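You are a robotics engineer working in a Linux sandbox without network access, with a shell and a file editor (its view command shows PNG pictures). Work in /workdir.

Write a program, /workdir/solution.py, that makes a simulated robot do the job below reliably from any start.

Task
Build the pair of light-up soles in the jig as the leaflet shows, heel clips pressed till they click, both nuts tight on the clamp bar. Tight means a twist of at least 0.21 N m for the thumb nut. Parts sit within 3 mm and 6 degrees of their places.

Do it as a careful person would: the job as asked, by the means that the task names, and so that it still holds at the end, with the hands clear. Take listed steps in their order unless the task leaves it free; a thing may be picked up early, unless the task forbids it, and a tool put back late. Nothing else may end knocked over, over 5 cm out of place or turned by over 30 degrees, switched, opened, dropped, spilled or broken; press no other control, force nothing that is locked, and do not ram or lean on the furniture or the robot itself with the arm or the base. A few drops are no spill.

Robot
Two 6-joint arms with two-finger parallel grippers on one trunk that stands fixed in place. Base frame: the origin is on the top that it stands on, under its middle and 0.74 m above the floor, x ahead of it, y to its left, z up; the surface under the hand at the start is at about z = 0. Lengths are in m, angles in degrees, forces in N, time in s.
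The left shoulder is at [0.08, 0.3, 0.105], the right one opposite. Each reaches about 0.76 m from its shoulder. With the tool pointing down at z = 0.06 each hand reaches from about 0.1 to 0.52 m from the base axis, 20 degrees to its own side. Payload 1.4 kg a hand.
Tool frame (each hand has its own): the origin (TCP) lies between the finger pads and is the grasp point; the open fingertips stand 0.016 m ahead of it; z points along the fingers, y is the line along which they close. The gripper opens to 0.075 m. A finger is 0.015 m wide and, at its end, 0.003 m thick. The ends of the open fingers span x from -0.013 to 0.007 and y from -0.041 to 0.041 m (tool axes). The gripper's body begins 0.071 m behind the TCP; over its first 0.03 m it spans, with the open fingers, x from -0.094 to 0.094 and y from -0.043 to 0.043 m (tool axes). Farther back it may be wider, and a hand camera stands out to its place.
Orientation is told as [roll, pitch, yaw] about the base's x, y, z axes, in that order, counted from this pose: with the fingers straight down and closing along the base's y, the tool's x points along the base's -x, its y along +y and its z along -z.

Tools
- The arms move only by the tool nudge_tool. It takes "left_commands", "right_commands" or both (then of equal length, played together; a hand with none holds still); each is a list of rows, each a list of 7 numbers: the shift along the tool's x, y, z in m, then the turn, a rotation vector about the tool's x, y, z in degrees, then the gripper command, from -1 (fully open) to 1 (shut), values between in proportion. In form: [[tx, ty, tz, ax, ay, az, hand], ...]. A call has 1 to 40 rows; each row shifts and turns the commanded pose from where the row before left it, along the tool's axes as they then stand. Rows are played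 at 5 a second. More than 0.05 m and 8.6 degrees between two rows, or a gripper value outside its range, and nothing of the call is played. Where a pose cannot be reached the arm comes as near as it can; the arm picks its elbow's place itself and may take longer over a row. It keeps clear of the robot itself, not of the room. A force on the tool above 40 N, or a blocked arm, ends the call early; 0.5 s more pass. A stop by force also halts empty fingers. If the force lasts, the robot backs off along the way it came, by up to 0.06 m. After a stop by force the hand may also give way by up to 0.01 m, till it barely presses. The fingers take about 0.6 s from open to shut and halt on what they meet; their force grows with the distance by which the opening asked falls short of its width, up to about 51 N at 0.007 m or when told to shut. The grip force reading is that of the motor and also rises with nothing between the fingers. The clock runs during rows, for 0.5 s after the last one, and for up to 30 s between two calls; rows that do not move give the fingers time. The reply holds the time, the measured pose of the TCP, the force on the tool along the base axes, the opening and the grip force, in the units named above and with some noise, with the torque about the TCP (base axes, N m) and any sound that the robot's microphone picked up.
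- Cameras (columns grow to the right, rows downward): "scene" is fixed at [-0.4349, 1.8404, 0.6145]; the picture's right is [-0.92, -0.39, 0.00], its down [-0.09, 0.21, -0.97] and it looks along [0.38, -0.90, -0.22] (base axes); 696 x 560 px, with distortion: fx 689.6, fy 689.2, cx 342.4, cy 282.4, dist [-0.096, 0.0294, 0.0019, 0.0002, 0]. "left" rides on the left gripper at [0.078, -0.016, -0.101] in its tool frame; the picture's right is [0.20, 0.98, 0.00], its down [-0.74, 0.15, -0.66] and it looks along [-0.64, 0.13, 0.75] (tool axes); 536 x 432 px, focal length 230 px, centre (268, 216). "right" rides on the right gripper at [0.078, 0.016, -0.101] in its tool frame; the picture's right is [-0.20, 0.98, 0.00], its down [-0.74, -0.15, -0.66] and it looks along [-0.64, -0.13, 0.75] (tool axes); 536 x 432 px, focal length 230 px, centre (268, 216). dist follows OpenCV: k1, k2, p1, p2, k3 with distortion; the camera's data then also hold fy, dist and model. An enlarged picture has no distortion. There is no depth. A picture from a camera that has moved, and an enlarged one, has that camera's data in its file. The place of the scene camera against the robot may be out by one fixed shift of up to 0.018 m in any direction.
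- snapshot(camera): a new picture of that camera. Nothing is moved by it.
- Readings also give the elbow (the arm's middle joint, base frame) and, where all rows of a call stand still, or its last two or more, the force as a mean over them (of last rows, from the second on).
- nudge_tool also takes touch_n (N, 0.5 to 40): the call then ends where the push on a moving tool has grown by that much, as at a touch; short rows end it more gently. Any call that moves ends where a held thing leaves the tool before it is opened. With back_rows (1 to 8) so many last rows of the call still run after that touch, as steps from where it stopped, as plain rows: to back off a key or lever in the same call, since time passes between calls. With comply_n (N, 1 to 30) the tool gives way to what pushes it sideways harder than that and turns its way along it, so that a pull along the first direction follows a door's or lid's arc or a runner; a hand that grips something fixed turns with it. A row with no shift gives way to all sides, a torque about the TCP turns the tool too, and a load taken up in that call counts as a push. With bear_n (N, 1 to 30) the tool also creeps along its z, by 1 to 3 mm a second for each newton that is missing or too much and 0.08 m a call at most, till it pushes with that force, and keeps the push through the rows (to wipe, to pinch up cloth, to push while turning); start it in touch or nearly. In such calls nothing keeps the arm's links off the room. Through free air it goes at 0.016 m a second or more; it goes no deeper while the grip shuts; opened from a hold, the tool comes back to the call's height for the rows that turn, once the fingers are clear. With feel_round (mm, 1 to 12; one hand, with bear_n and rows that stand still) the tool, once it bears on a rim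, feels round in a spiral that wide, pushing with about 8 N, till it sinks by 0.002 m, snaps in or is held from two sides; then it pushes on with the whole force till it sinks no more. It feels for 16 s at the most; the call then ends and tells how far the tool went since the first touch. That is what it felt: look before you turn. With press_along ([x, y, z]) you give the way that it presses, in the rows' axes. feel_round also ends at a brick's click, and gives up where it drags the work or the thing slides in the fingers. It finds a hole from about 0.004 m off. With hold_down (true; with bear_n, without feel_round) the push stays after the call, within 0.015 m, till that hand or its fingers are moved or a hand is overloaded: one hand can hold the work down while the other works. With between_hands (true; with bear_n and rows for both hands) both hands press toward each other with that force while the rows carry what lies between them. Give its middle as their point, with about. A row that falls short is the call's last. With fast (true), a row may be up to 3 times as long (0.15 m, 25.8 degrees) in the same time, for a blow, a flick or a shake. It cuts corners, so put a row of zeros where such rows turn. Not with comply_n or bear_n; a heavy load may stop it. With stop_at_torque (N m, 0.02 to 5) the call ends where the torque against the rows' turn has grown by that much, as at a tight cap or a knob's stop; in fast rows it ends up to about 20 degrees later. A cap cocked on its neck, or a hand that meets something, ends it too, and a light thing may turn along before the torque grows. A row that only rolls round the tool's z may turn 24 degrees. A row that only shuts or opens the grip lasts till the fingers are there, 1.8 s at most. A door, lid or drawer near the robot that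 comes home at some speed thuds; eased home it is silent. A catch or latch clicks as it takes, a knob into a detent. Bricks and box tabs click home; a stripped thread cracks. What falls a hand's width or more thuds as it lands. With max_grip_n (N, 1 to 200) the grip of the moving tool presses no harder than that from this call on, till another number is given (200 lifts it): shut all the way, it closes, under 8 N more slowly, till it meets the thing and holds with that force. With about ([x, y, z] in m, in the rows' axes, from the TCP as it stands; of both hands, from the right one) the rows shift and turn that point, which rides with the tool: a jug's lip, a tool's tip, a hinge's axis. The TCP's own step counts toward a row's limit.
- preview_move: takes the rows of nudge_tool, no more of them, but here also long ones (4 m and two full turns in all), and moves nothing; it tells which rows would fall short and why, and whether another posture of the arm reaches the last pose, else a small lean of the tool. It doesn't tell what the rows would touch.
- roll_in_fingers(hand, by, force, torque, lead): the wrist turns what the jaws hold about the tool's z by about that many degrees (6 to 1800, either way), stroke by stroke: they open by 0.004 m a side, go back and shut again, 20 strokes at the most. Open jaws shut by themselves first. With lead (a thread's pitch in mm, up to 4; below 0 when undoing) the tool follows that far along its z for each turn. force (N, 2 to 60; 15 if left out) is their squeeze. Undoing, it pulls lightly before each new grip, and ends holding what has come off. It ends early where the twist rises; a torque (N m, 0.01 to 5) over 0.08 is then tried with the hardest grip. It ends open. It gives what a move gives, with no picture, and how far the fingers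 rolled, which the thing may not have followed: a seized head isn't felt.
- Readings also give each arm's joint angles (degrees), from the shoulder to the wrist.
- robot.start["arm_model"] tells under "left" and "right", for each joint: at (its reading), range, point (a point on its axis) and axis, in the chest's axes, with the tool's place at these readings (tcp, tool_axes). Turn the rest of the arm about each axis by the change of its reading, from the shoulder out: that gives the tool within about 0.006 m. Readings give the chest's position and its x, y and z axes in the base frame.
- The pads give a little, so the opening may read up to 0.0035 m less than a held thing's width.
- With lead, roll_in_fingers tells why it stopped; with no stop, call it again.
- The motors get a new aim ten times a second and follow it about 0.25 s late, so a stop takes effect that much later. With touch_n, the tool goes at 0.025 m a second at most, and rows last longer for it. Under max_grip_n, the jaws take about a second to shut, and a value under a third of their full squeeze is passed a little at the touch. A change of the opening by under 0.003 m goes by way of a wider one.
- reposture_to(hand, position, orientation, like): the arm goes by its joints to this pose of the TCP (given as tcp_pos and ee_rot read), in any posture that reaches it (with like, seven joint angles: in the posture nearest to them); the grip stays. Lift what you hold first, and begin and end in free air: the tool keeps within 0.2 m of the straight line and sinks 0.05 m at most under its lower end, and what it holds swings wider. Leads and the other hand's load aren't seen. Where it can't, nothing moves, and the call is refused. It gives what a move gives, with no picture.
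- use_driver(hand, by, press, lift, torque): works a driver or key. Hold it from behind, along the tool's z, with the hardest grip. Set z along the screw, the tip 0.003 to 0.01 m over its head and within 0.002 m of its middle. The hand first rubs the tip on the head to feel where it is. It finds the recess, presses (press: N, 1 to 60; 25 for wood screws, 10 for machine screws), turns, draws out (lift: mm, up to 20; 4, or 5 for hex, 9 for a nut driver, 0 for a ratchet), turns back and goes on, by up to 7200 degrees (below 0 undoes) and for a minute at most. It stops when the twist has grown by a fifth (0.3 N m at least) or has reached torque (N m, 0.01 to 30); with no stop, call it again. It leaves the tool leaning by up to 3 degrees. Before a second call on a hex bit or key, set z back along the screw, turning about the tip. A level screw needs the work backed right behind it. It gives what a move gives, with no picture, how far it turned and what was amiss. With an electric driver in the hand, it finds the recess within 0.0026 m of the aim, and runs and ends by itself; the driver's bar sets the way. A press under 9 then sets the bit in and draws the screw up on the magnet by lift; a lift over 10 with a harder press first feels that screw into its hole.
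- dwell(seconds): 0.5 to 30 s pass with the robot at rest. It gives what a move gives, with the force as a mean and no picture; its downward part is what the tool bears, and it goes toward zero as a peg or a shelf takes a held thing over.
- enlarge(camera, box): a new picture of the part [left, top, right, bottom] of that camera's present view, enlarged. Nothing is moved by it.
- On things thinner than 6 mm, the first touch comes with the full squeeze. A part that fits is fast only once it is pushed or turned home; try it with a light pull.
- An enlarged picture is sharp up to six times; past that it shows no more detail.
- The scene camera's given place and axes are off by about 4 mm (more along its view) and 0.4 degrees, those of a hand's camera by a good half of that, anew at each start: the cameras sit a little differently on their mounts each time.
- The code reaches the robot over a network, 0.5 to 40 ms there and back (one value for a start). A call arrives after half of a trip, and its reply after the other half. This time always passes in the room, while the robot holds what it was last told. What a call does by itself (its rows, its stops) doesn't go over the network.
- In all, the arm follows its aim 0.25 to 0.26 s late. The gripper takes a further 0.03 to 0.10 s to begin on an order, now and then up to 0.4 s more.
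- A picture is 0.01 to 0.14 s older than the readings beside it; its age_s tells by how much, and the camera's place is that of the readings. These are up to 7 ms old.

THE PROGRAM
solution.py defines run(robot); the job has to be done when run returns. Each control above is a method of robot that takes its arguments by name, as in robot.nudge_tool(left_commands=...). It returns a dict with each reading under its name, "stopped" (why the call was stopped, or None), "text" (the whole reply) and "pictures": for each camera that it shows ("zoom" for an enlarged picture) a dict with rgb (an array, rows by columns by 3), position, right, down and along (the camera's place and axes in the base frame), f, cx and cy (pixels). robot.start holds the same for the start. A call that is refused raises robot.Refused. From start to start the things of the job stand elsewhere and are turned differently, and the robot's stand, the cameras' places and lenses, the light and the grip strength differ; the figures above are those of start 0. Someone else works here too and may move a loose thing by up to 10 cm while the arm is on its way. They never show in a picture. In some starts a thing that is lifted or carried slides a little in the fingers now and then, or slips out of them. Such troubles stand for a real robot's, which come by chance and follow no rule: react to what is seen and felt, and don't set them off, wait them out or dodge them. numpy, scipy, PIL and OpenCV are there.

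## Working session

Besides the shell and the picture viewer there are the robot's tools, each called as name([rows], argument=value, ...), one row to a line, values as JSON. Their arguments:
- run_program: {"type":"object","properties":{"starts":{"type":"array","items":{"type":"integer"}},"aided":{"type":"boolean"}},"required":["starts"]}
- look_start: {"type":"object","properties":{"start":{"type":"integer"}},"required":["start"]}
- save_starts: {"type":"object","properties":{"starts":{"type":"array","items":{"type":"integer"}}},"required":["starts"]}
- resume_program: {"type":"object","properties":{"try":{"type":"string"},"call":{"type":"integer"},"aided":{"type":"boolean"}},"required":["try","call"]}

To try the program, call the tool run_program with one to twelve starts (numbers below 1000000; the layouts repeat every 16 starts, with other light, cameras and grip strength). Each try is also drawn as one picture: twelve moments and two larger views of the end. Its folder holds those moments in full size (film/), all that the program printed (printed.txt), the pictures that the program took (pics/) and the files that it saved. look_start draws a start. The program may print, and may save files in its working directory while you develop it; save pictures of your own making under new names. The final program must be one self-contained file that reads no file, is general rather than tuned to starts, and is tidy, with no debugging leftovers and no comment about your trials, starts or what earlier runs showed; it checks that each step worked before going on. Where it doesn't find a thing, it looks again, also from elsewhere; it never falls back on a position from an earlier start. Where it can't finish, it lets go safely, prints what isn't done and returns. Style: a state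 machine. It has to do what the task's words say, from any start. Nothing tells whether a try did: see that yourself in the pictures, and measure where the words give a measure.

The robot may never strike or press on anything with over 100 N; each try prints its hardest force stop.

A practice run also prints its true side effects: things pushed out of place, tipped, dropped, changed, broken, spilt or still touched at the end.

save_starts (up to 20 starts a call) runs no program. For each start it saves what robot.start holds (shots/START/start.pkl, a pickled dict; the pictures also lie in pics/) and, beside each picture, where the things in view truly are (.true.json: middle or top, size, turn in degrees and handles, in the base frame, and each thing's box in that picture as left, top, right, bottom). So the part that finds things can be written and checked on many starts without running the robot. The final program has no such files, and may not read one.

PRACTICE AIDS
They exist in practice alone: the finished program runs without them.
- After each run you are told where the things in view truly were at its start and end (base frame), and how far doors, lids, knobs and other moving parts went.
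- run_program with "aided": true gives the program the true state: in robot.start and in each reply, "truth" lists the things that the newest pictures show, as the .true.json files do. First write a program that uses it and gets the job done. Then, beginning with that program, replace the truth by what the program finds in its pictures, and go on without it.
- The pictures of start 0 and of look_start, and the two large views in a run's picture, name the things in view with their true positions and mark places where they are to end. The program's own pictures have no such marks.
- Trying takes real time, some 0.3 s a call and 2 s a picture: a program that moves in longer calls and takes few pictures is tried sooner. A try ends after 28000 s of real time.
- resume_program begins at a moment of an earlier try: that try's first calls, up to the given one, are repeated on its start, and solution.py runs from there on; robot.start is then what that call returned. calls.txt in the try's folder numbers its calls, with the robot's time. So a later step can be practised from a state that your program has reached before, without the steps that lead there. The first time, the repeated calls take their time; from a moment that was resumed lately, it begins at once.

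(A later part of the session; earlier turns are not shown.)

```bash
cd /workdir; cat src/i*.py
```

```text
# ------------------------------------------------------------------------------------- the job

ORDER = ("outsole", "midsole", "light module", "gel pad", "arch shank", "heel clip", "insole",
         "clamp bar", "thumb nut")
STEPS = [(name, side) for name in ORDER for side in ((0,) if name == "clamp bar" else (1, -1))]
ENTRY = {"outsole": 12, "midsole": 8, "light module": 12, "gel pad": 12, "arch shank": 12,
         "heel clip": 8, "insole": 4, "clamp bar": STUD_TOP - POST_TOP, "thumb nut": 15}
NUT_GAP = 43 * MM
TIGHT = 0.42
MOST_TRIES = 16
SURVEY = ((0.15, 0.11, range(75, -61, -45)), (0.23, 0.14, range(-60, 71, 26)),
          (0.33, 0.12, range(80, -61, -20)), (0.44, 0.15, range(-60, 81, 20)))
SECOND_SURVEY = ((0.18, 0.12, range(88, -61, -29)), (0.28, 0.11, range(-50, 91, 20)),
                 (0.39, 0.11, range(90, -51, -20)), (0.49, 0.12, range(-50, 71, 20)))


def stations_of(rings):
    return [(swing * DEG, reach, height) for reach, height, swings in rings for swing in swings]


class Job:
    """The state machine. Each state is a method that returns the name of the next one."""

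    def __init__(self, robot):
        self.robot, self.hands = robot, [Hand(robot, name) for name in HANDS]
        self.bench = self.main = self.planner = self.move = self.busy = self.lost = None
        self.built, self.tries, self.state = {}, collections.Counter(), "survey"

    def advance(self):
        """Runs the present state and gives the next one."""
        try:
            return getattr(self, self.state)()
        except (Trouble, self.robot.Refused) as trouble:
            print(f"{self.state}: {trouble}")
            self.tries[self.step] += 1
            if self.state in ("give_up", "finish"):
                return None
            return "recover" if self.tries[self.step] < MOST_TRIES else "give_up"

    @property
    def step(self):
        return next((step for step in STEPS if step not in self.built), None)

    def seat_of(self, name, side):
        """What a part rests on, and the part's pose on it."""
        jig = self.bench.jig
        if name == "outsole":
            return jig, flat_pose(0, side * SLOT * MM, (PLATE_TOP + 0.3) * MM)
        if name == "clamp bar":
            return jig, flat_pose(STUD[0] * MM, 0, POST_TOP * MM, np.pi / 2)
        if name == "thumb nut":
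            return jig, flat_pose(STUD[0] * MM, side * STUD[1] * MM, BAR_TOP * MM)
        if name == "midsole":
            return self.built["outsole", side], flat_pose(0, 0, 3.2 * MM)
        if name in POCKETS:
            place = (POCKETS[name][0], -0.5 * side, MIDSOLE_TOP - 12)
        else:
            place = (0, 0, MIDSOLE_TOP) if name == "insole" else (-67, 0, MIDSOLE_TOP - 7.3)
        return self.built["midsole", side], pose(None, np.array(place) * MM)

    # ------------------------------------------------------------------------------- moving about

    def park(self, hand):
        goal = hand.within_reach(hand.polar(60 * DEG, 0.2, 0.15))
        self.go(hand, goal) if self.bench else hand.travel(goal)

    def use(self, hand):
        """Gets the other hand out of the way."""
        if self.busy not in (None, hand):
            self.park(self.busy)
        self.busy = hand

    def go(self, hand, goal):
        """Takes the lowest way to a pose that keeps hand and load clear of everything."""
        chart, routes = self.bench.heights(without=hand.load), []
        for height in np.array([45, 65, 85, 110]) * MM:
            start, end = hand.raised(hand.frame, height), hand.raised(goal, height)
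            for route in ([start, end], [start, hand.drawn_in(start), hand.drawn_in(end), end]):
                routes.append((self.bench.headroom(chart, hand.swept(route)), route))
            if max(room for room, _ in routes) > 15 * MM:
                break
        route = max(routes, key=lambda entry: min(entry[0], 15 * MM))[1]
        hand.travel(*route, goal)

    def back_off(self, hand, distance):
        hand.slide(hand.within_reach(hand.frame @ flat_pose(0, 0, distance)), pace=8 * MM)

    # ------------------------------------------------------------------------------------ looking

    def look(self, hand, points):
        view = hand.view()
        hand.enlarge(view, points)
        return view

    def sweep(self, hand, stations):
        """Takes a picture from each of some places over the bench."""
        views = []
        for station in stations:
            goal = hand.within_reach(hand.polar(*station))
            if not self.bench:
                hand.travel(goal, pace=40 * MM)
            elif self.bench.headroom(self.bench.heights(), apply(goal, hand.outline())) > 10 * MM:
                self.go(hand, goal)
            views.append(hand.view())
        return views

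    def lookouts(self):
        """Hands, with places to look from: around a lost part first, then over the whole bench."""
        hands = self.hands
        if self.lost:
            hands = sorted(hands, key=lambda hand: self.lost.distance(hand.foot))
            x, y, _ = self.lost.frame[:3, 3] - hands[0].foot
            swing, reach = hands[0].side * np.arctan2(y, x), np.hypot(x, y)
            for ahead, asides in ((0.0, [0]), (-0.08, [-0.07, 0.07]), (0.05, [0.08, -0.08])):
                yield hands[0], [(swing + aside / reach, np.clip(reach + ahead, 0.15, 0.49), 0.11)
                                 for aside in asides]
        for hand in hands:
            yield hand, stations_of(SECOND_SURVEY)

    def gauge_load(self, view):
        """Measures how the part sits in the fingers."""
        hand, fits = view.hand, []
        to_camera = inverse(hand.mount)
        body = [(hand.load.shape, to_camera @ hand.hold)]
        for slid in (0, 4, -4, 8, -8):
            fits.append(fit_edges(view.pictures, body, to_camera,
                                  [5 * MM, 1 * MM, 2 * MM, 1 * DEG, 4 * DEG, 2 * DEG], 3 * MM,
                                  start=[slid * MM, 0, 0, 0, 0, 0]))
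            if fits[-1].support > 0.85:
                break
        fit = max(fits, key=lambda fit: fit.support)
        if fit.support < 0.5:
            raise Trouble(f"the {hand.load.name} does not sit right in the fingers")
        hand.hold = hand.mount @ fit.frame @ hand.hold

    def gauge(self, view, thing, doubt, reach):
        """Fits the jig or a part in it, minding what hides it; gives the fit and the pose seen."""
        hand, to_camera = view.hand, inverse(view.camera)
        start = to_camera @ thing.frame
        others = [(other.shape, to_camera @ other.frame) for other in self.bench.things
                  if other not in (thing, hand.load) and other.distance(thing.frame[:3, 3]) < 0.2]
        if hand.load:
            others.append((hand.load.shape, inverse(hand.mount) @ hand.hold))
        fit = fit_edges(view.pictures, [(thing.shape, start)], start,
                        np.array(doubt) * ([MM] * 3 + [DEG] * 3), reach, others)
        return fit, view.camera @ fit.frame

    def restack(self):
        for thing in self.built.values():
            thing.frame = thing.base.frame @ thing.seat

    def gauge_jig(self, view):
        """Measures where the jig stands as seen from here."""
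        jig = self.bench.jig
        fit, frame = self.gauge(view, jig, [3, 3, 1.5, 0.4, 0.4, 0.6], 5 * MM)
        if fit.support < 0.6:
            raise Trouble("the jig does not look as it should")
        seen = inverse(view.frame) @ frame
        view.hand.calibration.learn(view.joints, seen, fit.spread, 0.0, jig)
        jig.frame = view.frame @ seen
        self.restack()

    def gauge_part(self, view, thing):
        """Measures where a built-in part lies within its play."""
        fit, frame = self.gauge(view, thing, [1.5, 1.5, 0.4, 0.2, 0.2, 1.5], 3 * MM)
        if fit.support < 0.6:
            raise Trouble(f"the {thing.name} in the jig does not look as it should")
        seat = inverse(thing.base.frame) @ frame
        thing.seat = flat_pose(*seat[:2, 3], thing.seat[2, 3], yaw_of(seat))
        self.restack()
        thing.frame = frame

    def gauge_base(self, view):
        self.gauge_jig(view)
        if self.move.base.name == "midsole":
            self.gauge_part(view, self.move.base)

    def spot(self, view, thing):
        """Measures a loose part anew where it is expected. Tells whether it is there."""
        fit, seen = measure(view, thing, 5 * MM)
        if fit.support < 0.85:
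            level = level_of(thing.name, thing.frame)
            second = recognise(view, thing.name, thing.frame[:2, 3], 15 * MM, level, (thing.side,))
            if second and second[1].support > fit.support:
                _, fit, seen = second
        if fit.support < 0.65:
            return False
        take_in(view, thing, fit, seen)
        view.hand.calibration.forget(thing)
        return True

    # --------------------------------------------------------------------------- states: fetching

    def survey(self):
        """Each hand looks the bench over, finds the parts and learns its own errors from them."""
        for hand in self.hands:
            self.park(hand)
        views, found = {}, {}
        for hand in self.hands:
            views[hand] = self.sweep(hand, stations_of(SURVEY))
            hand.travel(hand.drawn_in(hand.frame))
            self.park(hand)
            hand.find_mount(views[hand])
            found[hand] = [thing for name, repeats in SIGHTINGS.items() for thing in
                           find_all(views[hand], name, repeats, STAND_TOP * (name == "insole"))]
            for thing in found[hand]:
                if thing.lies_level:
                    thing.frame = hand.calibration.place(thing, thing.frame[2, 3])
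            for landmark in list(hand.calibration.landmarks):
                if landmark.name != "jig":
                    hand.calibration.forget(landmark)
        jigs = [(thing.distance(hand.foot), i) for i, hand in enumerate(self.hands)
                for thing in found[hand] if thing.name == "jig"]
        if not jigs:
            raise Trouble("the jig is nowhere to be seen")
        self.main, helper = self.hands[min(jigs)[1]], self.hands[1 - min(jigs)[1]]
        join_worlds(helper, found[helper], found[self.main])
        things = []
        sightings = [(thing.merit - thing.distance(hand.foot), thing)
                     for hand in self.hands for thing in found[hand]]
        for _, thing in sorted(sightings, key=lambda sighting: -sighting[0]):
            kin = [other for other in things if other.name == thing.name]
            if len(kin) < COUNTS[thing.name] and all(
                    other.distance(thing.frame[:3, 3]) > 25 * MM for other in kin):
                things.append(thing)
        self.bench = Bench(things, sum(views.values(), []))
        self.planner = Planner(self.bench, [self.main, helper], self.main)
        return "choose"

    def choose(self):
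        """Picks the part for the next step and plans its move."""
        if self.step is None:
            return "finish"
        self.tries[self.step] += 1
        if self.tries[self.step] > MOST_TRIES:
            return "give_up"
        name, side = self.step
        base, seat = self.seat_of(name, side)
        place, self.move = base.frame @ seat, None
        loose = [thing for thing in self.bench.things
                 if thing.name == name and thing.base is None and thing.side in (0, side)]
        if self.lost or not loose:
            return "search"
        thing = min(loose, key=lambda thing: thing.distance(place[:3, 3]))
        self.move = self.planner.plan(thing, place)
        self.move.base, self.move.seat = base, inverse(base.frame) @ self.move.goal
        return "approach"

    def search(self):
        """Looks for a part that was moved, has slipped from the fingers or was overlooked."""
        name, side = self.step
        kin = [thing for thing in self.bench.things if thing.name == name and thing is not self.lost]
        for hand, stations in self.lookouts():
            self.use(hand)
            hand.opening = WIDE_OPEN
            views, found = self.sweep(hand, stations), []
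            for level in (0.0, STAND_TOP, 2 * STAND_TOP):
                found += find_all(views, name, 1, level, bench_around=0.0)
            for thing in found:
                hand.calibration.forget(thing)
            found = [thing for thing in found if thing.side in (0, side)
                     and all(other.distance(thing.frame[:3, 3]) > 20 * MM for other in kin)]
            if found:
                if self.lost:
                    self.bench.things.remove(self.lost)
                self.bench.add(max(found, key=lambda thing: thing.merit + 0.05 * thing.lies_level))
                self.lost = None
                return "choose"
        self.tries[self.step] += MOST_TRIES // 2
        raise Trouble(f"the {name} is nowhere to be seen")

    def approach(self):
        """Goes over the part and measures where it lies now."""
        hand, thing, grasp = self.move.hand, self.move.thing, self.move.grasp
        self.use(hand)
        hand.opening, expected = self.move.gap, thing.frame
        self.go(hand, hand.within_reach(thing.frame @ grasp.frame @ flat_pose(0, 0, 45 * MM)))
        if not self.spot(self.look(hand, thing.corners()), thing):
            self.lost = thing
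            return "search"
        shift = difference(expected, thing.frame)
        turned = wrap(shift[5], SYMMETRY.get(thing.name, 2 * np.pi))
        thing.frame = moved(thing.frame, [0, 0, 0, 0, 0, turned - shift[5]])
        return "grip" if np.linalg.norm(shift[:3]) < 10 * MM and abs(turned) < 10 * DEG else "choose"

    def grip(self):
        hand, thing, grasp = self.move.hand, self.move.thing, self.move.grasp
        goal = off_bench(thing.frame @ grasp.frame)
        hand.slide(goal @ Planner.BACK_OFF)
        hand.settle(goal @ Planner.BACK_OFF, 1 * MM, 2 * MM, tries=3)
        hand.slide(goal, pace=6 * MM)
        hand.settle(goal, 1 * MM, 0.8 * MM, tries=4)
        if thing.name == "insole" and not level_of(thing.name, thing.frame):
            hand.press(2)
        if hand.frame[2, 3] > goal[2, 3] + 3 * MM:
            raise Trouble(f"the fingers did not get down beside the {thing.name}")
        hand.shut()
        if not grasp.fits(hand.gap):
            raise Trouble(f"the fingers missed the {thing.name}")
        hand.load, hand.hold = thing, inverse(hand.frame) @ thing.frame
        hand.hold[1, 3] = inverse(grasp.frame)[1, 3]
        hand.slide(goal @ Planner.BACK_OFF, pace=8 * MM, rest=0)
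        return "fit" if self.move.final else "ferry"

    def ferry(self):
        """Sets the part down on the bench, where it can be taken with a better grasp."""
        hand, thing = self.move.hand, self.move.thing
        goal = self.move.goal @ self.move.grasp.frame
        self.go(hand, goal @ Planner.BACK_OFF)
        hand.slide(shifted(goal, 3 * MM * UP), pace=6 * MM)
        hand.press(3)
        thing.frame = hand.frame @ hand.hold
        thing.frame = flat_pose(*thing.frame[:2, 3], 0, yaw_of(thing.frame))
        hand.release(self.move.gap)
        hand.slide(goal @ Planner.BACK_OFF)
        return "choose"

    # ---------------------------------------------------------------------------- states: fitting

    @property
    def place(self):
        return self.move.base.frame @ self.move.seat

    def over_seat(self, height):
        """The pose of the hand that holds its load at a height over the seat."""
        return shifted(self.place, height * UP) @ inverse(self.main.hold)

    def take_aim(self):
        """Measures the load and its seat in one view."""
        hand = self.main
        view = self.look(hand, np.vstack([hand.load.corners(self.place),
                                          hand.load.corners(hand.frame @ hand.hold)]))
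        self.gauge_load(view)
        self.gauge_base(view)

    def fit(self):
        """Brings the part over its seat and takes aim, once from afar and once from close by."""
        hand, entry = self.main, ENTRY[self.move.thing.name] * MM
        self.go(hand, hand.within_reach(self.over_seat(entry + 25 * MM)))
        self.take_aim()
        hand.slide(hand.within_reach(self.over_seat(entry + 5 * MM)), pace=6 * MM, rest=2)
        self.take_aim()
        hand.sounds = ""
        return "insert"

    def insert(self):
        """Sets the part down on its seat; if it lands on the rim, looks and tries again."""
        hand, name = self.main, self.move.thing.name
        entry, drift = ENTRY[name] * MM, np.zeros(3)
        for _ in range(8):
            start = shifted(self.over_seat(entry + 2 * MM), -drift)
            hand.settle(start, 0.4 * MM, 1.2 * MM, 0.3 * DEG)
            start = hand.frame
            hand.press(4)
            miss = difference(self.over_seat(entry), hand.frame)
            if name == "thumb nut" and miss[2] > -2.5 * MM:
                hand.play([hand.aim @ flat_pose(0, 0, 0, -k * 4 * DEG) for k in (1, 2, 3)], bear_n=4)
                miss = difference(self.over_seat(entry), hand.frame)
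            if miss[2] < -2.5 * MM or (name == "insole" and np.linalg.norm(miss[:2]) < 1.2 * MM):
                return {"heel clip": "snap", "thumb nut": "screw"}.get(name, "let_go")
            drift = 0.6 * difference(start, hand.frame)[:3] * [1, 1, 0]
            self.take_aim()
            hand.play([shifted(hand.aim, 3 * MM * UP), shifted(hand.aim, 6 * MM * UP)])
        raise Trouble(f"the {name} does not go in")

    def snap(self):
        """Presses a heel clip harder and harder till it is heard to click."""
        hand = self.main
        for force in (8, 13, 18, 24):
            hand.press(force)
            if "snap" in hand.sounds or "click" in hand.sounds:
                return "let_go"
        raise Trouble("the heel clip does not click")

    def let_go(self):
        hand = self.main
        hand.press(7)
        above = self.over_seat(45 * MM)
        self.move.thing.frame = self.place
        hand.release(hand.gap + 9 * MM)
        hand.slide(hand.within_reach(above), rest=2)
        return "check"

    def take_nut(self, force):
        """Rolls back over the nut and grips it. Gives its axis and the yaw that ends the stroke."""
        hand, centre = self.main, self.place[:3, 3] + 8 * MM * UP
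        yaws = hand.facing + np.arange(100, -101, -5) * DEG
        room = hand.calibration.room(np.array([flat_pose(*centre, yaw) for yaw in yaws]))
        yaws = yaws[room > min(2 * DEG, np.median(room))]
        yaws = max(np.split(yaws, np.flatnonzero(np.diff(yaws) < -6 * DEG) + 1), key=len)
        hand.roll_to(yaws[0], centre, 18 * DEG, fast=True)
        hand.settle(flat_pose(*centre, yaws[0]), 1.5 * MM, 1.5 * MM, 1.5 * DEG, tries=2)
        hand.shut(force)
        if not self.move.grasp.fits(hand.gap):
            raise Trouble("the thumb nut is not on its stud")
        return centre, yaws[-1]

    def screw(self):
        """Runs the nut down its stud, stroke by stroke, till it meets the bar."""
        hand, turned = self.main, 0.0
        if hand.load:
            hand.load.frame = self.place
            hand.release(NUT_GAP)
        while turned < 10 * 360 * DEG:
            centre, end = self.take_nut(14)
            turned += max(wrap(yaw_of(hand.frame) - end - np.pi) + np.pi, 30 * DEG)
            stopped = hand.roll_to(end, centre, 14 * DEG, fast=True, stop_at_torque=0.12)
            hand.open(NUT_GAP)
            if stopped:
                return "tighten"
        raise Trouble("the thumb nut does not run down")

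    def tighten(self):
        hand = self.main
        centre, end = self.take_nut(200)
        for _ in range(40):
            hand.play([hand.aim @ flat_pose(0, 0, 0, -1.5 * DEG)], rest=2, max_grip_n=200)
            if hand.twist > TIGHT or "crack" in hand.sounds:
                break
        tight = hand.twist > TIGHT
        hand.open(NUT_GAP)
        if not tight:
            self.tries[self.step] += 1
            return "screw" if self.tries[self.step] < MOST_TRIES else "give_up"
        self.back_off(hand, 40 * MM)
        return "check"

    def check(self):
        """Looks whether the part has come to lie in its place."""
        hand, thing = self.main, self.move.thing
        view = self.look(hand, thing.corners())
        self.gauge_base(view)
        thing.frame = self.place
        self.gauge(view, thing, [2, 2, 4, 4, 4, 3], 3 * MM)
        fit, frame = self.gauge(view, thing, [1.5, 1.5, 0.4, 0.2, 0.2, 1.5], 3 * MM)
        miss = difference(self.place, frame)
        if fit.support < 0.5 or np.linalg.norm(miss[:2]) > 2.5 * MM:
            raise Trouble(f"the {thing.name} does not sit in its place")
        thing.base, thing.seat = self.move.base, self.move.seat
        self.built[self.step] = thing
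        if thing.name in SOLES:
            self.gauge_part(view, thing)
        return "choose"

    # --------------------------------------------------------------------------- states: setbacks

    def recover(self):
        """Backs off after a setback; a part that is still held goes to a free spot."""
        hand, move = self.busy, self.move
        if not self.bench:
            return "survey"
        if not move:
            return "choose"
        if hand.load and move.grasp.fits(hand.gap):
            self.back_off(hand, 25 * MM)
            base, seat = self.seat_of(*self.step)
            self.planner.set_down([move], self.planner.fitting_grasps(move.thing, base.frame @ seat))
            return "ferry"
        if hand.load:
            place = hand.frame @ hand.hold
            move.thing.frame, hand.load = flat_pose(*place[:2, 3], 0, yaw_of(place)), None
        self.lost, self.move = move.thing, None
        hand.open(move.gap)
        self.back_off(hand, 30 * MM)
        return "choose"

    def give_up(self):
        """Sets down what is held and says what is left undone."""
        undone = [{1: "left ", -1: "right ", 0: ""}[side] + name
                  for name, side in STEPS if (name, side) not in self.built]
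        print("Not done: " + ", ".join(undone))
        hand = self.busy
        if hand and hand.load:
            try:
                if self.recover() == "ferry":
                    self.ferry()
            except (Trouble, self.robot.Refused):
                hand.press(3)
                hand.release(hand.gap + 9 * MM)
        elif hand and hand.opening < hand.gap - 1 * MM:
            hand.open(hand.gap + 9 * MM)
        return "finish"

    def finish(self):
        if self.busy:
            self.park(self.busy)
        if self.step is None:
            print("Both soles are built and clamped.")


def run(robot):
    job = Job(robot)
    while job.state:
        job.state = job.advance()
```

```bash
cd /workdir; cat dev/jobrun.py dev/base.py dev/ed.py dev/sm.sh dev/st.py dev/harvest.py dev/data.py dev/v_load.py dev/ev.py; ls runs | tail -20; ls tmp | head -50; df -h /workdir | tail -1
```

```text
from devrun import *
import traceback
def wrapf(obj,name,after):
    f=getattr(obj,name)
    def g(*a,**k):
        r=f(*a,**k);after(r,*a,**k);return r
    setattr(obj,name,g)
JOB=[None];VERB=[1]
def extra(r): return (r['stopped'] or '')+' '.join(l for l in r['text'].split('\n') if not l.startswith(('left_','right_','time_s','chest','left joints','right joints')))[:260]
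def relof(h):
    j=JOB[0];m=j.move
    if m is not None and h.load is not None and m.final: return 'rel '+str(show(inverse(m.base.frame@m.seat)@h.frame@h.hold))
    return 'at '+str(show(h.frame))
def p_play(r,h,aims,rest=0,**o):
    e=extra(r)
    if o or e: log(f'   [{h.robot.n}] {h.name[0]} {o}',relof(h),'F',h.force,'T',h.twist,'gap',mm(h.gap),e)
wrapf(Hand,'play',p_play)
wrapf(Hand,'settle',lambda r,h,f,*a,**k: VERB[0] and log(f'   [{h.robot.n}] settled',d6(difference(f,h.frame))))
FITS=[];LAST=[None]
def p_fit(r,pics,bodies,pivot,doubt,reach,others=(),start=None):
    FITS.append(r);r.change=r.frame@inverse(pivot);LAST[0]=r.all=(pics,bodies,others,r)
wrapf(base,'fit_edges',p_fit)
def pic(tag):
    pics,bodies,others,r=LAST[0]
    ims=[draw(p,[(s,r.change@f) for s,f in bodies],others,scale=1.5) for p in pics]
    savepic(f'v{JOB[0].robot.n:04d}_{tag}',np.hstack([cv2.resize(i,(804,648)) for i in ims]))
def p_g(tag):
    def f(r,j,view,*a,**k):
        if FITS:
            b=max(FITS,key=lambda x:x.support)
            if VERB[0]: log(f'   [{j.robot.n}] {tag} n={len(FITS)} sup {b.support:.2f} seen {b.seen:.0f} step',d6(b.step),(relof(view.hand) if tag=='jig' and view.hand.load else ''))
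            LAST[0]=b.all
            if b.support<.75 or VERB[0]>1: pic(tag)
        FITS.clear()
    return f
def p_gauge(r,j,view,thing,doubt,*a,**k):
    b=r[0];log(f'   [{j.robot.n}] gauge {thing.name} z{doubt[2]} sup {b.support:.2f} seen {b.seen:.0f} step',d6(b.step))
    if b.support<.75 or VERB[0]>1: pic(thing.name.split()[-1]+str(doubt[2]))
    FITS.clear()
wrapf(Job,'gauge',p_gauge)
wrapf(Job,'take_aim',lambda r,j:log('        ->',relof(j.main)))
for n,t in(('gauge_load','load'),('spot','spot')):
    if hasattr(Job,n): wrapf(Job,n,p_g(t))
wrapf(Job,'look',lambda *a,**k:FITS.clear())
def p_print(*a): print(*a);log('!!',*a)
base.print=p_print
def drive(robot,ck=None,until=lambda j:False):
    if ck: robot,job=restore(robot,ck if ck[0]=='/' else '/workdir/runs/'+ck)
    else: robot=Counting(robot);job=Job(robot)
    JOB[0]=job
    while job.state and not until(job):
        m=job.move
        log(f'== {job.state} {job.step} [{robot.n}] t={robot.t:.0f}',(f'{m.hand.name} {"final" if m.final else show(m.goal)[[0,1,5]]} thing {show(m.thing.frame)} grasp {show(m.grasp.frame)} gap {mm(m.gap)}' if job.state=='approach' else ''))
        try:
            job.state=job.advance()
            if job.state=='recover' and LAST[0]: pic('trouble')
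        except Exception as e:
            log(traceback.format_exc());print('CRASH',job.state,job.step,repr(e))
            break
        if job.state: save(robot,job,f'{robot.n}_{job.state}')
    log('END',job.state,job.step,f't={robot.t:.0f} cpu={time.process_time():.0f}')
    return job

def offline(run,ck,**k):
    """replays a run's trace from a checkpoint, in tmp/off"""
    os.makedirs('/workdir/tmp/off',exist_ok=True);os.chdir('/workdir/tmp/off');os.system('rm -f *')
    try: return drive(Replay(run,int(ck.split('_')[0])),f'{run}/ck_{ck}.pkl',**k)
    except EndOfTrace as e: print('end of trace',e);return JOB[0]

base.log=log;base.show=show;base.savepic=savepic
import sys,pickle,os
sys.path.insert(0,'/workdir/dev')
for _f in sorted(os.listdir('/workdir/src')):
    if _f.endswith('.py') and _f[0] in os.environ.get('PARTS','abcdefghij'): exec(compile(open('/workdir/src/'+_f).read(),'/workdir/src/'+_f,'exec'))
from mont import mont
from kin import Arm as KArm, cam_pose, pose_of, IDX
np.set_printoptions(precision=3,suppress=True,linewidth=170)
def loadlog(r): return pickle.load(open(f'/workdir/runs/{r}/log.pkl','rb'))
def draw(pic,bodies,others=(),scale=2,reach=1e-3,match=True):
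    im=pic.rgb.astype('f4');im[pic.free==0]*=0.6;im[pic.free==0,2]+=40
    im=cv2.resize(im.clip(0,255).astype('u1'),None,fx=scale,fy=scale,interpolation=cv2.INTER_CUBIC)
    e=visible_edges(bodies,others);p=pic.project(e[:,:3]);ok=pic.shows(p,4);e=e[ok];p=p[ok]
    if len(e)==0: return im
    f,a,s=pic.match_edges(e,reach)
    for q,ss in zip(p,s):
        c=tuple(int(round(v*16)) for v in (q+.5)*scale-.5)
        cv2.circle(im,c,14,(0,255,0) if ss>.15 else (255,0,0),-1,cv2.LINE_AA,4)
    return im
def sub(p,a,b):
    p='/workdir/src/'+p if '/' not in p else p
    s=open(p).read();assert s.count(a)==1,(p,a,s.count(a));open(p,'w').write(s.replace(a,b))
def between(p,a,b,new):
    p='/workdir/src/'+p if '/' not in p else p
    s=open(p).read();i=s.index(a);j=s.index(b,i) if b else len(s);open(p,'w').write(s[:i]+new+s[j:])
#!/bin/bash
# compact summary of runs
for r in "$@"; do echo "#### $r"; grep -E -B${B:-0} '^!!|^== search|^END|left the tool|Traceback' /workdir/runs/$r/log.txt | grep -v '^--' | cut -c1-${W:-170}; done
import re,sys,collections,numpy as np
num=lambda s:[float(x) for x in s.split()]
rows=collections.defaultdict(list)
for run in sys.argv[1:]:
    state=step=None;cur=None
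    for l in open(f'/workdir/runs/{run}/log.txt'):
        m=re.match(r"== (\w+) \('([\w ]+)', (-?\d)\) \[(\d+)\]",l)
        if m:
            state,step=m[1],m[2]
            if state=='fit': cur=dict(run=run[9:]+'@'+m[4],peck=[],z=None,chk=[],load=[],last=None);rows[step].append(cur)
            continue
        if cur is None: continue
        m=re.search(r"'bear_n': (\d+)\} rel \[(.*?)\] F \[(.*?)\]",l)
        if m and state in('insert','snap','let_go'):
            cur['last']=num(m[2])
            if state=='insert': cur['peck'][-1]=cur['last']
        if 'settled' in l and state=='insert': cur['peck'].append(None)
        m=re.search(r"load n=\d sup ([\d.]+)",l)
        if m: cur['load'].append(float(m[1]))
        m=re.search(r"gauge ([\w ]+) z([\d.]+) sup ([\d.]+) seen (\d+) step \[(.*?)\]",l)
        if m and state=='check' and m[1]==step: cur['chk'].append((float(m[3]),num(m[5])))
for step,R in rows.items():
    print('#',step)
    for c in R:
        if not c['peck']: print('  ',c['run'],'-- load',c['load']);continue
        ch=c['chk']
        print('  ',c['run'].ljust(7),'pecks',' '.join(f'{p[2]:.1f}' for p in c['peck'] if p),'| end',' '.join(f'{v:.1f}' for v in c['last']),'| ld %.2f'%min(c['load']),('| free %.2f z%.1f t%.1f firm %.2f d%.1f'%(ch[0][0],ch[0][1][2],np.hypot(*ch[0][1][3:5]),ch[1][0],np.hypot(*ch[1][1][:2])) if len(ch)>1 else ''))
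"""replays runs with the code they ran (SRC) and stores the inputs of the measuring steps"""
from jobrun import *
import glob
def key(shape): return next(k for k,v in SHAPES.items() if v is shape)
def packpic(p): return dict(png=cv2.imencode('.png',p.rgb,[cv2.IMWRITE_PNG_COMPRESSION,1])[1],free=np.packbits(p.free),focal=p.focal,centre=p.centre,bench=p.bench)
def harvest(run):
    D=[];cache={}
    def rec(tag,job,view,thing,frame,**k):
        if id(view) not in cache: cache[id(view)]=(view,[packpic(p) for p in view.pictures])
        h=view.hand
        others=[(key(o.shape),o.frame.copy()) for o in job.bench.things if o not in(thing,h.load) and o.distance(frame[:3,3])<.2]
        D.append(dict(tag=tag,run=run,n=job.robot.n,state=job.state,pics=cache[id(view)][1],key=key(thing.shape),frame=frame.copy(),hand=view.frame,mount=h.mount,gap=h.gap,others=others,load=h.load and (key(h.load.shape),h.hold.copy()),**k))
    o=dict(gl=Job.gauge_load,sp=Job.spot,g=Job.gauge)
    def gl(j,v): rec('load',j,v,v.hand.load,v.frame@v.hand.hold);return o['gl'](j,v)
    def sp(j,v,t): rec('spot',j,v,t,t.frame,tilt=np.sqrt(v.hand.calibration.spread[3,3]));return o['sp'](j,v,t)
    def g(j,v,t,d,r): rec('gauge',j,v,t,t.frame,doubt=d,reach=r);return o['g'](j,v,t,d,r)
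    Job.gauge_load,Job.spot,Job.gauge=gl,sp,g
    ck=sorted(glob.glob(f'/workdir/runs/{run}/ck_*choose.pkl'),key=lambda f:int(f.split('_')[-2]))[0]
    base.print=lambda *a:None
    import jobrun;jobrun.save=lambda *a:None;jobrun.pic=lambda *a:None
    offline(run,os.path.basename(ck)[3:-4])
    Job.gauge_load,Job.spot,Job.gauge=o['gl'],o['sp'],o['g']
    pickle.dump(D,open(f'/workdir/tmp/data_{run}.pkl','wb'));print(run,len(D))
if __name__=='__main__':
    for r in sys.argv[1:]: harvest(r)
from devrun import *
import glob
def unpic(d):
    rgb=cv2.imdecode(d['png'],1);p=Picture(dict(rgb=rgb,f=d['focal'],cx=d['centre'][0]+.5,cy=d['centre'][1]+.5),d['bench'])
    p.free=np.unpackbits(d['free'])[:p.free.size].reshape(p.free.shape);return p
def items(tag=None,name=None,state=None,runs='*'):
    for f in sorted(glob.glob(f'/workdir/tmp/data_{runs}.pkl')):
        for d in pickle.load(open(f,'rb')):
            if tag in(None,d['tag']) and name in(None,d['key'][0]) and state in(None,d['state']):
                d=dict(d);d['camera']=d['hand']@d['mount'];d['id']=f"{d['run'][9:]}@{d['n']}";yield d
def pics(d):
    if 'P' not in d: d['P']=[unpic(p) for p in d['pics']]
    return d['P']
def others_of(d):
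    tc=inverse(d['camera']);o=[(SHAPES[k],tc@f) for k,f in d['others']]
    if d['load'] and d['tag']!='load': o.append((SHAPES[d['load'][0]],inverse(d['mount'])@d['load'][1]))
    return o
def crop(d,shape,frame,others=(),size=400,which=-1):
    p=pics(d)[which];e=visible_edges([(shape,frame)],others);px=p.project(e[:,:3]);ok=p.shows(px,4)
    if not ok.any(): return np.zeros((size,size,3),'u1')
    px=px[ok];c=(px.min(0)+px.max(0))/2;w=np.ptp(px,axis=0).max()*1.15+10;k=size/w
    im=draw(p,[(shape,frame)],others,scale=k)
    return cv2.getRectSubPix(im,(size,size),tuple(float(x) for x in c*k))
from data import *
class FH: pass
def run_load(d):
    h=FH();h.mount=d['mount'];h.hold=d['load'][1].copy();h.load=Thing(*d['key'],np.eye(4));h.gap=d['gap'];v=FH();v.hand=h;v.pictures=pics(d)
    F=[];o=base.fit_edges
    def f(*a,**k): r=o(*a,**k);F.append(r);return r
    base.fit_edges=f
    try: Job.gauge_load(None,v);ok=True
    except Trouble: ok=False
    base.fit_edges=o
    b=max(F,key=lambda r:r.support)
    return ok,b,h.hold
if __name__=='__main__':
  ims=[]
  for name in sys.argv[2:]:
    L=list(items('load',name));L=L[::max(1,len(L)//int(sys.argv[1]))][:int(sys.argv[1])]
    for d in L:
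        ok,b,hold=run_load(d);print(len(ims),name,d['id'],ok,round(b.support,2),d6(b.step),mm(d['gap']))
        ims.append(crop(d,SHAPES[d['key']],inverse(d['mount'])@hold))
  mont(ims,'/workdir/tmp/a.png',4,1)
from v_load import *
import collections
def run_spot(d,reach=5*MM):
    tc=inverse(d['camera']);start=tc@d['frame'];tilt=np.clip(2*d['tilt'],1.5*DEG,4*DEG)
    return fit_edges(pics(d),[(SHAPES[d['key']],start)],start,[10*MM,10*MM,tilt*.15,tilt,tilt,8*DEG],reach)
def run_gauge(d,doubt=None):
    start=inverse(d['camera'])@d['frame']
    return fit_edges(pics(d),[(SHAPES[d['key']],start)],start,np.array(doubt or d['doubt'])*([MM]*3+[DEG]*3),d['reach'],others_of(d))
def one(d):
    if d['tag']=='load': b=run_load(d)[1]
    elif d['tag']=='spot': b=run_spot(d)
    else: b=run_gauge(d)
    return (d['tag'],d['key'][0],d['state'] if d['tag']=='gauge' else '',d.get('doubt',[0]*3)[2]),d['id'],b.support,b.seen,d6(b.step)
if __name__=='__main__':
    import multiprocessing as mp
    sel=sys.argv[1].split(',') if len(sys.argv)>1 else None
    L=[d for d in items() if sel is None or d['key'][0].split()[-1] in sel]
    L=[d for i,d in enumerate(L) if d['key'][0]!='jig' or i%5==0]
    with mp.Pool(2) as p: R=p.map(one,L,8)
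    G=collections.defaultdict(list)
    for k,*r in R: G[k].append(r)
    for k in sorted(G):
        s=np.array([r[1] for r in G[k]]);st=np.array([r[3] for r in G[k]]);w=np.argsort(s)[:2]
        print(' '.join(map(str,k)).ljust(30),f'n{len(s):3d} sup med {np.median(s):.2f} p10 {np.percentile(s,10):.2f}',' '.join(f'{G[k][i][0]}:{s[i]:.2f}' for i in w),f'| z {np.median(st[:,2]):.1f}±{1.48*np.median(abs(st[:,2]-np.median(st[:,2]))):.1f}')
022_start39
022_start40
023_start41
023_start42
023_start43
023_start44
023_start45
023_start46
023_start47
023_start48
023_start51
023_start54
024_start33
024_start35
024_start37
024_start41
024_start42
024_start43
024_start48
024_start54
a.png
b.png
cal_013_start0.pkl
cal_013_start6.pkl
cal_013_start9.pkl
data_024_start33.pkl
data_024_start35.pkl
data_024_start37.pkl
data_024_start42.pkl
data_024_start43.pkl
data_024_start48.pkl
data_024_start54.pkl
ev0
jig2.pkl
kin0.pkl
m.png
m_022_start35.png
m_022_start36.png
m_023_start43.png
m_023_start54.png
o1
off
parts1.pkl
top_022_start35.png
top_022_start36.png
top_022_start38.png
views_008_start11.pkl
views_008_start14.pkl
views_013_start0.pkl
views_013_start6.pkl
views_013_start9.pkl
/dev/vda        252G  6.6G   75G   9% /
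```

```bash
cd /workdir; ls start0/pics; ls pics | head -30; cat dev/t_plan.py dev/t_sv4.py; ls runs/024_start48 | head -40
```

```text
000_left.json
000_left.png
000_right.json
000_right.png
000_scene.json
000_scene.png
from jobrun import *
import glob
def simulate(job):
    out=[]
    for step in STEPS:
        s=step[0].split()[-1][:3]+':'
        for hop in range(4):
            try: job.choose()
            except Trouble as e: s+=f' FAIL({e})';return ' '.join(out+[s])
            m=job.move;lean=tilt_of(m.grasp.frame)/DEG
            s+=m.hand.name[0]+(f'{lean:.0f}' if lean>1 else '')+('' if m.final else '>')+(f'g{(m.gap-m.grasp.width)*1e3:.0f}' if m.gap-m.grasp.width<.011 else '')
            m.thing.frame=m.goal
            if m.final: m.thing.base,m.thing.seat=m.base,m.seat;job.built[step]=m.thing;break
        else: return ' '.join(out+[s,'LOOP'])
        out.append(s)
    return ' '.join(out)
if __name__=='__main__':
  for run in sys.argv[1:]:
    R=Replay.__new__(Replay);R.start=None
    r,job=restore(R,sorted(glob.glob(f'/workdir/runs/{run}/ck_*choose.pkl'),key=lambda f:int(f.split('_')[-2]))[0]);job.tries=collections.Counter();job.lost=None;t0=time.time()
    print(run[4:],job.main.name[0],simulate(job),round(time.time()-t0))
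from t_sv import *
from t_plan import simulate
for run in sys.argv[1:]:
    job,V=views_of(run)
    print(run,len(job.bench.things),[(t.name,float(round(t.merit,2))) for t in job.bench.things if t.merit<.8],simulate(job),flush=True)
calls.txt
ck_110_approach.pkl
ck_110_choose.pkl
ck_113_grip.pkl
ck_120_fit.pkl
ck_126_insert.pkl
ck_134_let_go.pkl
ck_138_check.pkl
ck_140_approach.pkl
ck_140_choose.pkl
ck_143_grip.pkl
ck_152_fit.pkl
ck_158_insert.pkl
ck_163_let_go.pkl
ck_167_check.pkl
ck_169_approach.pkl
ck_169_choose.pkl
ck_173_grip.pkl
ck_177_ferry.pkl
ck_183_approach.pkl
ck_183_choose.pkl
ck_187_grip.pkl
ck_192_fit.pkl
ck_198_insert.pkl
ck_213_let_go.pkl
ck_217_check.pkl
ck_219_recover.pkl
ck_221_choose.pkl
ck_221_search.pkl
ck_348_choose.pkl
ck_348_recover.pkl
ck_348_search.pkl
ck_476_finish.pkl
ck_476_give_up.pkl
film
film.png
log.txt
pics
printed.txt
solution.py
```

```bash
cd /workdir; cat dev/devrun.py dev/mont.py; cat tmp/ev0; cat shots/0/pics/000_scene.true.json | head -c 3000
```

```text
"""dev harness: counts calls, logs to file, checkpoints"""
import sys,os,pickle,time,gzip
sys.path.insert(0,'/workdir/dev')
import base
from base import *
LOG=None
def log(*a):
    global LOG
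    if LOG is None: LOG=open('log.txt','a',buffering=1)
    print(*a,file=LOG)
def _pack(r):
    r=dict(r)
    if r.get('pictures'): r['pictures']={k:dict(v,rgb=cv2.imencode('.png',np.asarray(v['rgb'],'u1'),[cv2.IMWRITE_PNG_COMPRESSION,1])[1]) for k,v in r['pictures'].items()}
    return r
def _unpack(r):
    r=dict(r)
    if r.get('pictures'): r['pictures']={k:dict(v,rgb=cv2.imdecode(v['rgb'],1)) for k,v in r['pictures'].items()}
    return r
class Counting:
    def __init__(s,robot,n=0):
        s.r=robot;s.n=n;s.start=robot.start;s.truth=None;s.Refused=robot.Refused;s.t=0
        s.f=None if isinstance(robot,Replay) else open('trace.pkl','wb')
        if s.f: pickle.dump((n,'start',{},_pack(robot.start)),s.f)
    def __getattr__(s,k):
        f=getattr(s.r,k)
        def call(**kw):
            r=f(**kw);s.n+=1;s.t=r.get('time_s',s.t)
            if s.f: pickle.dump((s.n,k,kw,_pack(r)),s.f);s.f.flush()
            if r.get('truth') is not None: s.truth=r['truth']
            return r
        return call
def trace(run):
    out={}
    with open(f'/workdir/runs/{run}/trace.pkl','rb') as f:
        while True:
            try: e=pickle.load(f)
            except Exception: return out
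            out[e[0]]=e[1:]
class EndOfTrace(BaseException): pass
class Replay:
    class Refused(Exception): pass
    def __init__(s,run,n=None,stop=10**9):
        s.tr=trace(run);s.n=min(s.tr) if n is None else n;s.start=_unpack(s.tr[s.n][2]);s.stop=stop
    def __getattr__(s,k):
        if k.startswith('__'): raise AttributeError(k)
        def call(**kw):
            s.n+=1
            if s.n not in s.tr or s.tr[s.n][0]!=k or s.n>s.stop: raise EndOfTrace(f'{s.n} wanted {k}')
            return _unpack(s.tr[s.n][2])
        return call
def save(robot,obj,name):
    class P(pickle.Pickler):
        def persistent_id(s,o):
            if o is robot: return 'robot'
            if isinstance(o,Shape):
                for k,v in SHAPES.items():
                    if v is o: return k
            if isinstance(o,np.ndarray) and o.ndim==3 and o.shape[2]==3 and o.shape[0]>300: return 'none'
    with gzip.open(f'ck_{name}.pkl','wb',1) as f:
        pickle.dump(robot.n,f);P(f).dump(obj)

def restore(robot,path):
    with (gzip.open if open(path,'rb').read(2)==b'\x1f\x8b' else open)(path,'rb') as f:
        r=Counting(robot,pickle.load(f))
        class U(pickle.Unpickler):
            def persistent_load(s,k): return r if k=='robot' else None if k=='none' else SHAPES[tuple(k)]
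        return r,U(f).load()
def mm(v): return (np.asarray(v)*1e3).round(1)
def d6(d): return np.r_[d[:3]*1e3,d[3:]/DEG].round(2)
def show(F): return d6(difference(np.eye(4),F))
def savepic(name,im):
    from PIL import Image
    Image.fromarray(im.clip(0,255).astype('u1')).save(name+'.png')
import sys
from PIL import Image, ImageDraw
def mont(files,out,cols=3,scale=1.0,labels=None):
    ims=[Image.open(f).convert('RGB') if isinstance(f,str) else Image.fromarray(f) for f in files]
    if scale!=1: ims=[i.resize((int(i.width*scale),int(i.height*scale)),Image.LANCZOS) for i in ims]
    w=max(i.width for i in ims);h=max(i.height for i in ims)
    cols=min(cols,len(ims))
    rows=(len(ims)+cols-1)//cols
    W=Image.new('RGB',(w*cols,h*rows))
    d=ImageDraw.Draw(W)
    for k,i in enumerate(ims):
        W.paste(i,((k%cols)*w,(k//cols)*h))
        lab=labels[k] if labels else (files[k].split('/')[-1] if isinstance(files[k],str) else str(k))
        d.text(((k%cols)*w+3,(k//cols)*h+3),lab,fill=(255,255,0))
    W.save(out)
if __name__=='__main__':
    mont(sys.argv[4:],sys.argv[1],int(sys.argv[2]),float(sys.argv[3]))
gauge arch shank check 0.4     n 10 sup med 0.68 p10 0.56 37@411:0.54 37@459:0.56 | z 0.1±0.0
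gauge arch shank check 4       n 10 sup med 0.95 p10 0.87 35@432:0.85 35@462:0.87 | z 4.4±1.3
gauge gel pad check 0.4        n 10 sup med 0.89 p10 0.87 37@339:0.84 43@407:0.87 | z -0.5±0.1
gauge gel pad check 4          n 10 sup med 0.96 p10 0.93 54@392:0.91 43@407:0.93 | z -1.5±0.3
gauge heel clip check 0.4      n  8 sup med 0.87 p10 0.86 35@501:0.85 54@546:0.87 | z -0.1±0.0
gauge heel clip check 4        n  8 sup med 0.91 p10 0.89 54@546:0.88 35@501:0.89 | z -0.2±0.1
gauge jig check 1.5            n 11 sup med 0.90 p10 0.87 48@169:0.83 35@359:0.87 | z -0.0±0.3
gauge jig fit 1.5              n 28 sup med 0.93 p10 0.87 37@371:0.86 43@214:0.86 | z -0.1±0.2
gauge jig insert 1.5           n  3 sup med 0.89 p10 0.89 35@338:0.89 54@460:0.89 | z -0.1±0.1
gauge light module check 0.4   n 10 sup med 0.98 p10 0.92 37@265:0.82 35@265:0.93 | z -0.2±0.0
gauge light module check 4     n 10 sup med 0.97 p10 0.92 37@265:0.82 35@265:0.93 | z -0.4±0.4
gauge midsole check 0.4        n 64 sup med 0.99 p10 0.67 48@219:0.53 48@219:0.53 | z 0.3±0.2
gauge midsole check 4          n 13 sup med 0.99 p10 0.66 48@219:0.60 33@196:0.66 | z 0.4±0.4
gauge midsole fit 0.4          n 88 sup med 0.98 p10 0.28 42@674:0.18 43@652:0.20 | z 0.2±0.1
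gauge midsole insert 0.4       n  6 sup med 0.94 p10 0.89 35@348:0.86 35@338:0.92 | z 0.2±0.1
gauge outsole check 0.4        n 28 sup med 1.00 p10 0.99 35@165:0.99 35@165:0.99 | z 0.1±0.1
gauge outsole check 4          n 14 sup med 1.00 p10 0.99 35@165:0.99 48@140:0.99 | z 0.1±0.1
load arch shank  0             n 24 sup med 0.76 p10 0.54 37@426:0.42 42@469:0.47 | z -0.2±0.3
load gel pad  0                n 24 sup med 0.65 p10 0.62 35@370:0.55 42@396:0.58 | z -0.5±0.7
load heel clip  0              n 17 sup med 0.74 p10 0.69 35@516:0.66 42@582:0.69 | z -0.1±0.4
load insole  0                 n 11 sup med 0.94 p10 0.86 42@694:0.85 42@650:0.86 | z 0.0±0.2
load light module  0           n 20 sup med 0.84 p10 0.72 42@324:0.69 35@282:0.70 | z -0.6±0.6
load midsole  0                n 29 sup med 0.98 p10 0.96 37@206:0.95 54@213:0.96 | z -0.0±0.1
load outsole  0                n 28 sup med 0.98 p10 0.96 35@122:0.96 35@125:0.96 | z 0.0±0.0
spot arch shank  0             n 14 sup med 0.91 p10 0.86 37@436:0.81 35@435:0.85 | z -1.1±0.4
spot gel pad  0                n 16 sup med 0.87 p10 0.75 35@319:0.70 37@314:0.73 | z -1.1±0.8
spot heel clip  0              n 32 sup med 0.56 p10 0.48 43@536:0.23 43@592:0.47 | z -4.5±3.3
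spot insole  0                 n 15 sup med 1.00 p10 0.76 42@685:0.69 42@662:0.75 | z 0.5±0.5
spot light module  0           n 20 sup med 0.98 p10 0.92 33@227:0.54 43@318:0.82 | z -1.3±0.7
spot midsole  0                n 16 sup med 1.00 p10 1.00 35@195:0.98 33@168:1.00 | z -0.3±0.4
spot outsole  0                n 16 sup med 1.00 p10 1.00 43@140:0.12 35@142:1.00 | z -0.2±0.2
{"time_s": 0.0, "things": [{"name": "lilac outsole", "centre": [0.305, -0.354, 0.006], "size": [0.073, 0.168, 0.011], "yaw": -86.0, "tilt": 0, "foot_top_z": [0.0, 0.011], "box": [391, 296, 416, 305]}, {"name": "white midsole", "centre": [0.184, 0.166, 0.012], "size": [0.073, 0.168, 0.023], "yaw": -92.0, "tilt": 0, "foot_top_z": [0.0, 0.023], "box": [343, 336, 387, 356]}, {"name": "light module", "centre": [0.473, 0.02, 0.006], "size": [0.028, 0.032, 0.012], "yaw": -175.0, "tilt": 0, "foot_top_z": [0.0, 0.012], "box": [294, 319, 306, 326]}, {"name": "arch shank", "centre": [0.345, 0.146, 0.006], "size": [0.018, 0.036, 0.012], "yaw": -118.0, "tilt": 0, "foot_top_z": [0.0, 0.012], "box": [315, 335, 327, 343]}, {"name": "gel pad", "centre": [0.519, 0.146, 0.006], "size": [0.044, 0.034, 0.012], "yaw": 153.0, "tilt": 0, "foot_top_z": [0.0, 0.012], "box": [260, 327, 275, 336]}, {"name": "pink insole", "centre": [0.256, 0.271, 0.02], "size": [0.064, 0.16, 0.004], "yaw": -98.0, "tilt": 0, "foot_top_z": [0.018, 0.023], "box": [305, 343, 360, 359]}, {"name": "lilac outsole", "centre": [0.305, 0.054, 0.006], "size": [0.073, 0.168, 0.011], "yaw": -93.0, "tilt": 0, "foot_top_z": [0.0, 0.011], "box": [319, 325, 374, 338]}, {"name": "white midsole", "centre": [0.244, -0.461, 0.012], "size": [0.073, 0.168, 0.023], "yaw": -93.0, "tilt": 0, "foot_top_z": [0.0, 0.023], "box": [395, 287, 441, 300]}, {"name": "light module",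 "centre": [0.423, -0.654, 0.006], "size": [0.028, 0.032, 0.012], "yaw": 19.0, "tilt": 0, "foot_top_z": [0.0, 0.012], "box": [385, 276, 392, 282]}, {"name": "arch shank", "centre": [0.455, -0.421, 0.006], "size": [0.018, 0.036, 0.012], "yaw": -66.0, "tilt": 0, "foot_top_z": [0.0, 0.012], "box": [354, 289, 361, 293]}, {"name": "gel pad", "centre": [0.478, -0.483, 0.006], "size": [0.044, 0.034, 0.012], "yaw": 105.0, "tilt": 0, "foot_top_z": [0.0, 0.012]}, {"name": "pink insole", "centre": [0.289, -0.556, 0.02], "size": [0.064, 0.16, 0.004], "yaw": -90.0, "tilt": 0, "foot_top_z": [0.018, 0.023], "box": [392, 281, 436, 288]}, {"name": "clamp bar", "centre": [0.476, -0.164, 0.006], "size": [0.276, 0.028, 0.012], "yaw": -88.0, "tilt": 0, "foot_top_z": [0.0, 0.012], "box": [303, 296, 343, 321]}, {"name": "heel clip", "centre": [0.617, 0.19, 0.01], "size": [0.066, 0.041, 0.019], "yaw": -173.0, "tilt": 0, "foot_top_z": [0.0, 0.019], "box": [221, 325, 244, 336]}, {"name": "thumb nut", "centre": [0.395, 0.238, 0.008], "size": [0.029, 0.029, 0.016], "yaw": -64.0, "tilt": 0, "foot_top_z": [0.0, 0.016], "box": [285, 341, 296, 349]}, {"name": "heel clip", "centre": [0.376, -0.463, 0.01], "size": [0.066, 0.041, 0.019], "yaw": 93.0, "tilt": 0, "foot_top_z": [0.0, 0.019], "box": [386, 286, 392, 291]}]}
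```

```bash
cd /workdir; PYTHONPATH=dev python dev/v_load.py 4 "gel pad" "heel clip" "arch shank"
```

```text
Traceback (most recent call last):
  File "/workdir/dev/v_load.py", line 1, in <module>
    from data import *
  File "/workdir/dev/data.py", line 1, in <module>
    from devrun import *
  File "/workdir/dev/devrun.py", line 4, in <module>
    import base
  File "/workdir/dev/base.py", line 4, in <module>
    if _f.endswith('.py') and _f[0] in os.environ.get('PARTS','abcdefghij'): exec(compile(open('/workdir/src/'+_f).read(),'/workdir/src/'+_f,'exec'))
                                                                             ~~~~^^^^^^^^^^^^^^^^^^^^^^^^^^^^^^^^^^^^^^^^^^^^^^^^^^^^^^^^^^^^^^^^^^^^
  File "/workdir/src/a_geom.py", line 12, in <module>
    import cv2
ModuleNotFoundError: No module named 'cv2'
```

```bash
cd /workdir; echo "PP=$PYTHONPATH"; which python python3; python dev/v_load.py 4 "gel pad" "heel clip" "arch shank"
```

```text
/bin/python
/bin/python3
0 gel pad 35@327 True 0.63 [-1.31 -0.15 -1.27  0.06  0.47 -0.09] 32.7
1 gel pad 37@327 True 0.79 [-2.21  0.06 -1.16  0.22  0.67 -0.62] 42.9
2 gel pad 42@396 True 0.58 [ 1.43 -0.17 -1.2   0.05  0.44 -0.2 ] 42.7
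3 gel pad 43@441 True 0.77 [ 1.39  0.23 -1.5  -0.05 -0.8   0.01] 33.0
4 heel clip 35@488 True 0.72 [-1.78 -0.16 -0.55  0.19  0.21  0.58] 65.1
5 heel clip 37@490 True 0.77 [ 1.45  0.16 -1.05 -0.1  -0.12 -0.76] 65.1
6 heel clip 42@579 True 0.7 [ 2.53 -0.12  0.32  0.01 -0.03  0.23] 65.4
7 heel clip 43@551 True 0.79 [ 0.   -0.03 -0.1  -0.15  0.08 -0.32] 65.1
8 arch shank 35@415 True 0.91 [ 0.89 -0.18 -0.68  0.01 -0.44  0.1 ] 17.1
9 arch shank 37@423 True 0.51 [ 0.02  0.07 -0.66  0.02 -0.23 -0.1 ] 34.8
10 arch shank 42@469 False 0.47 [-8.41 -0.67  0.02 -0.02  5.21  0.48] 34.8
11 arch shank 43@505 True 0.76 [ 0.05 -0.01 -0.06  0.02  0.01  0.02] 16.8
```

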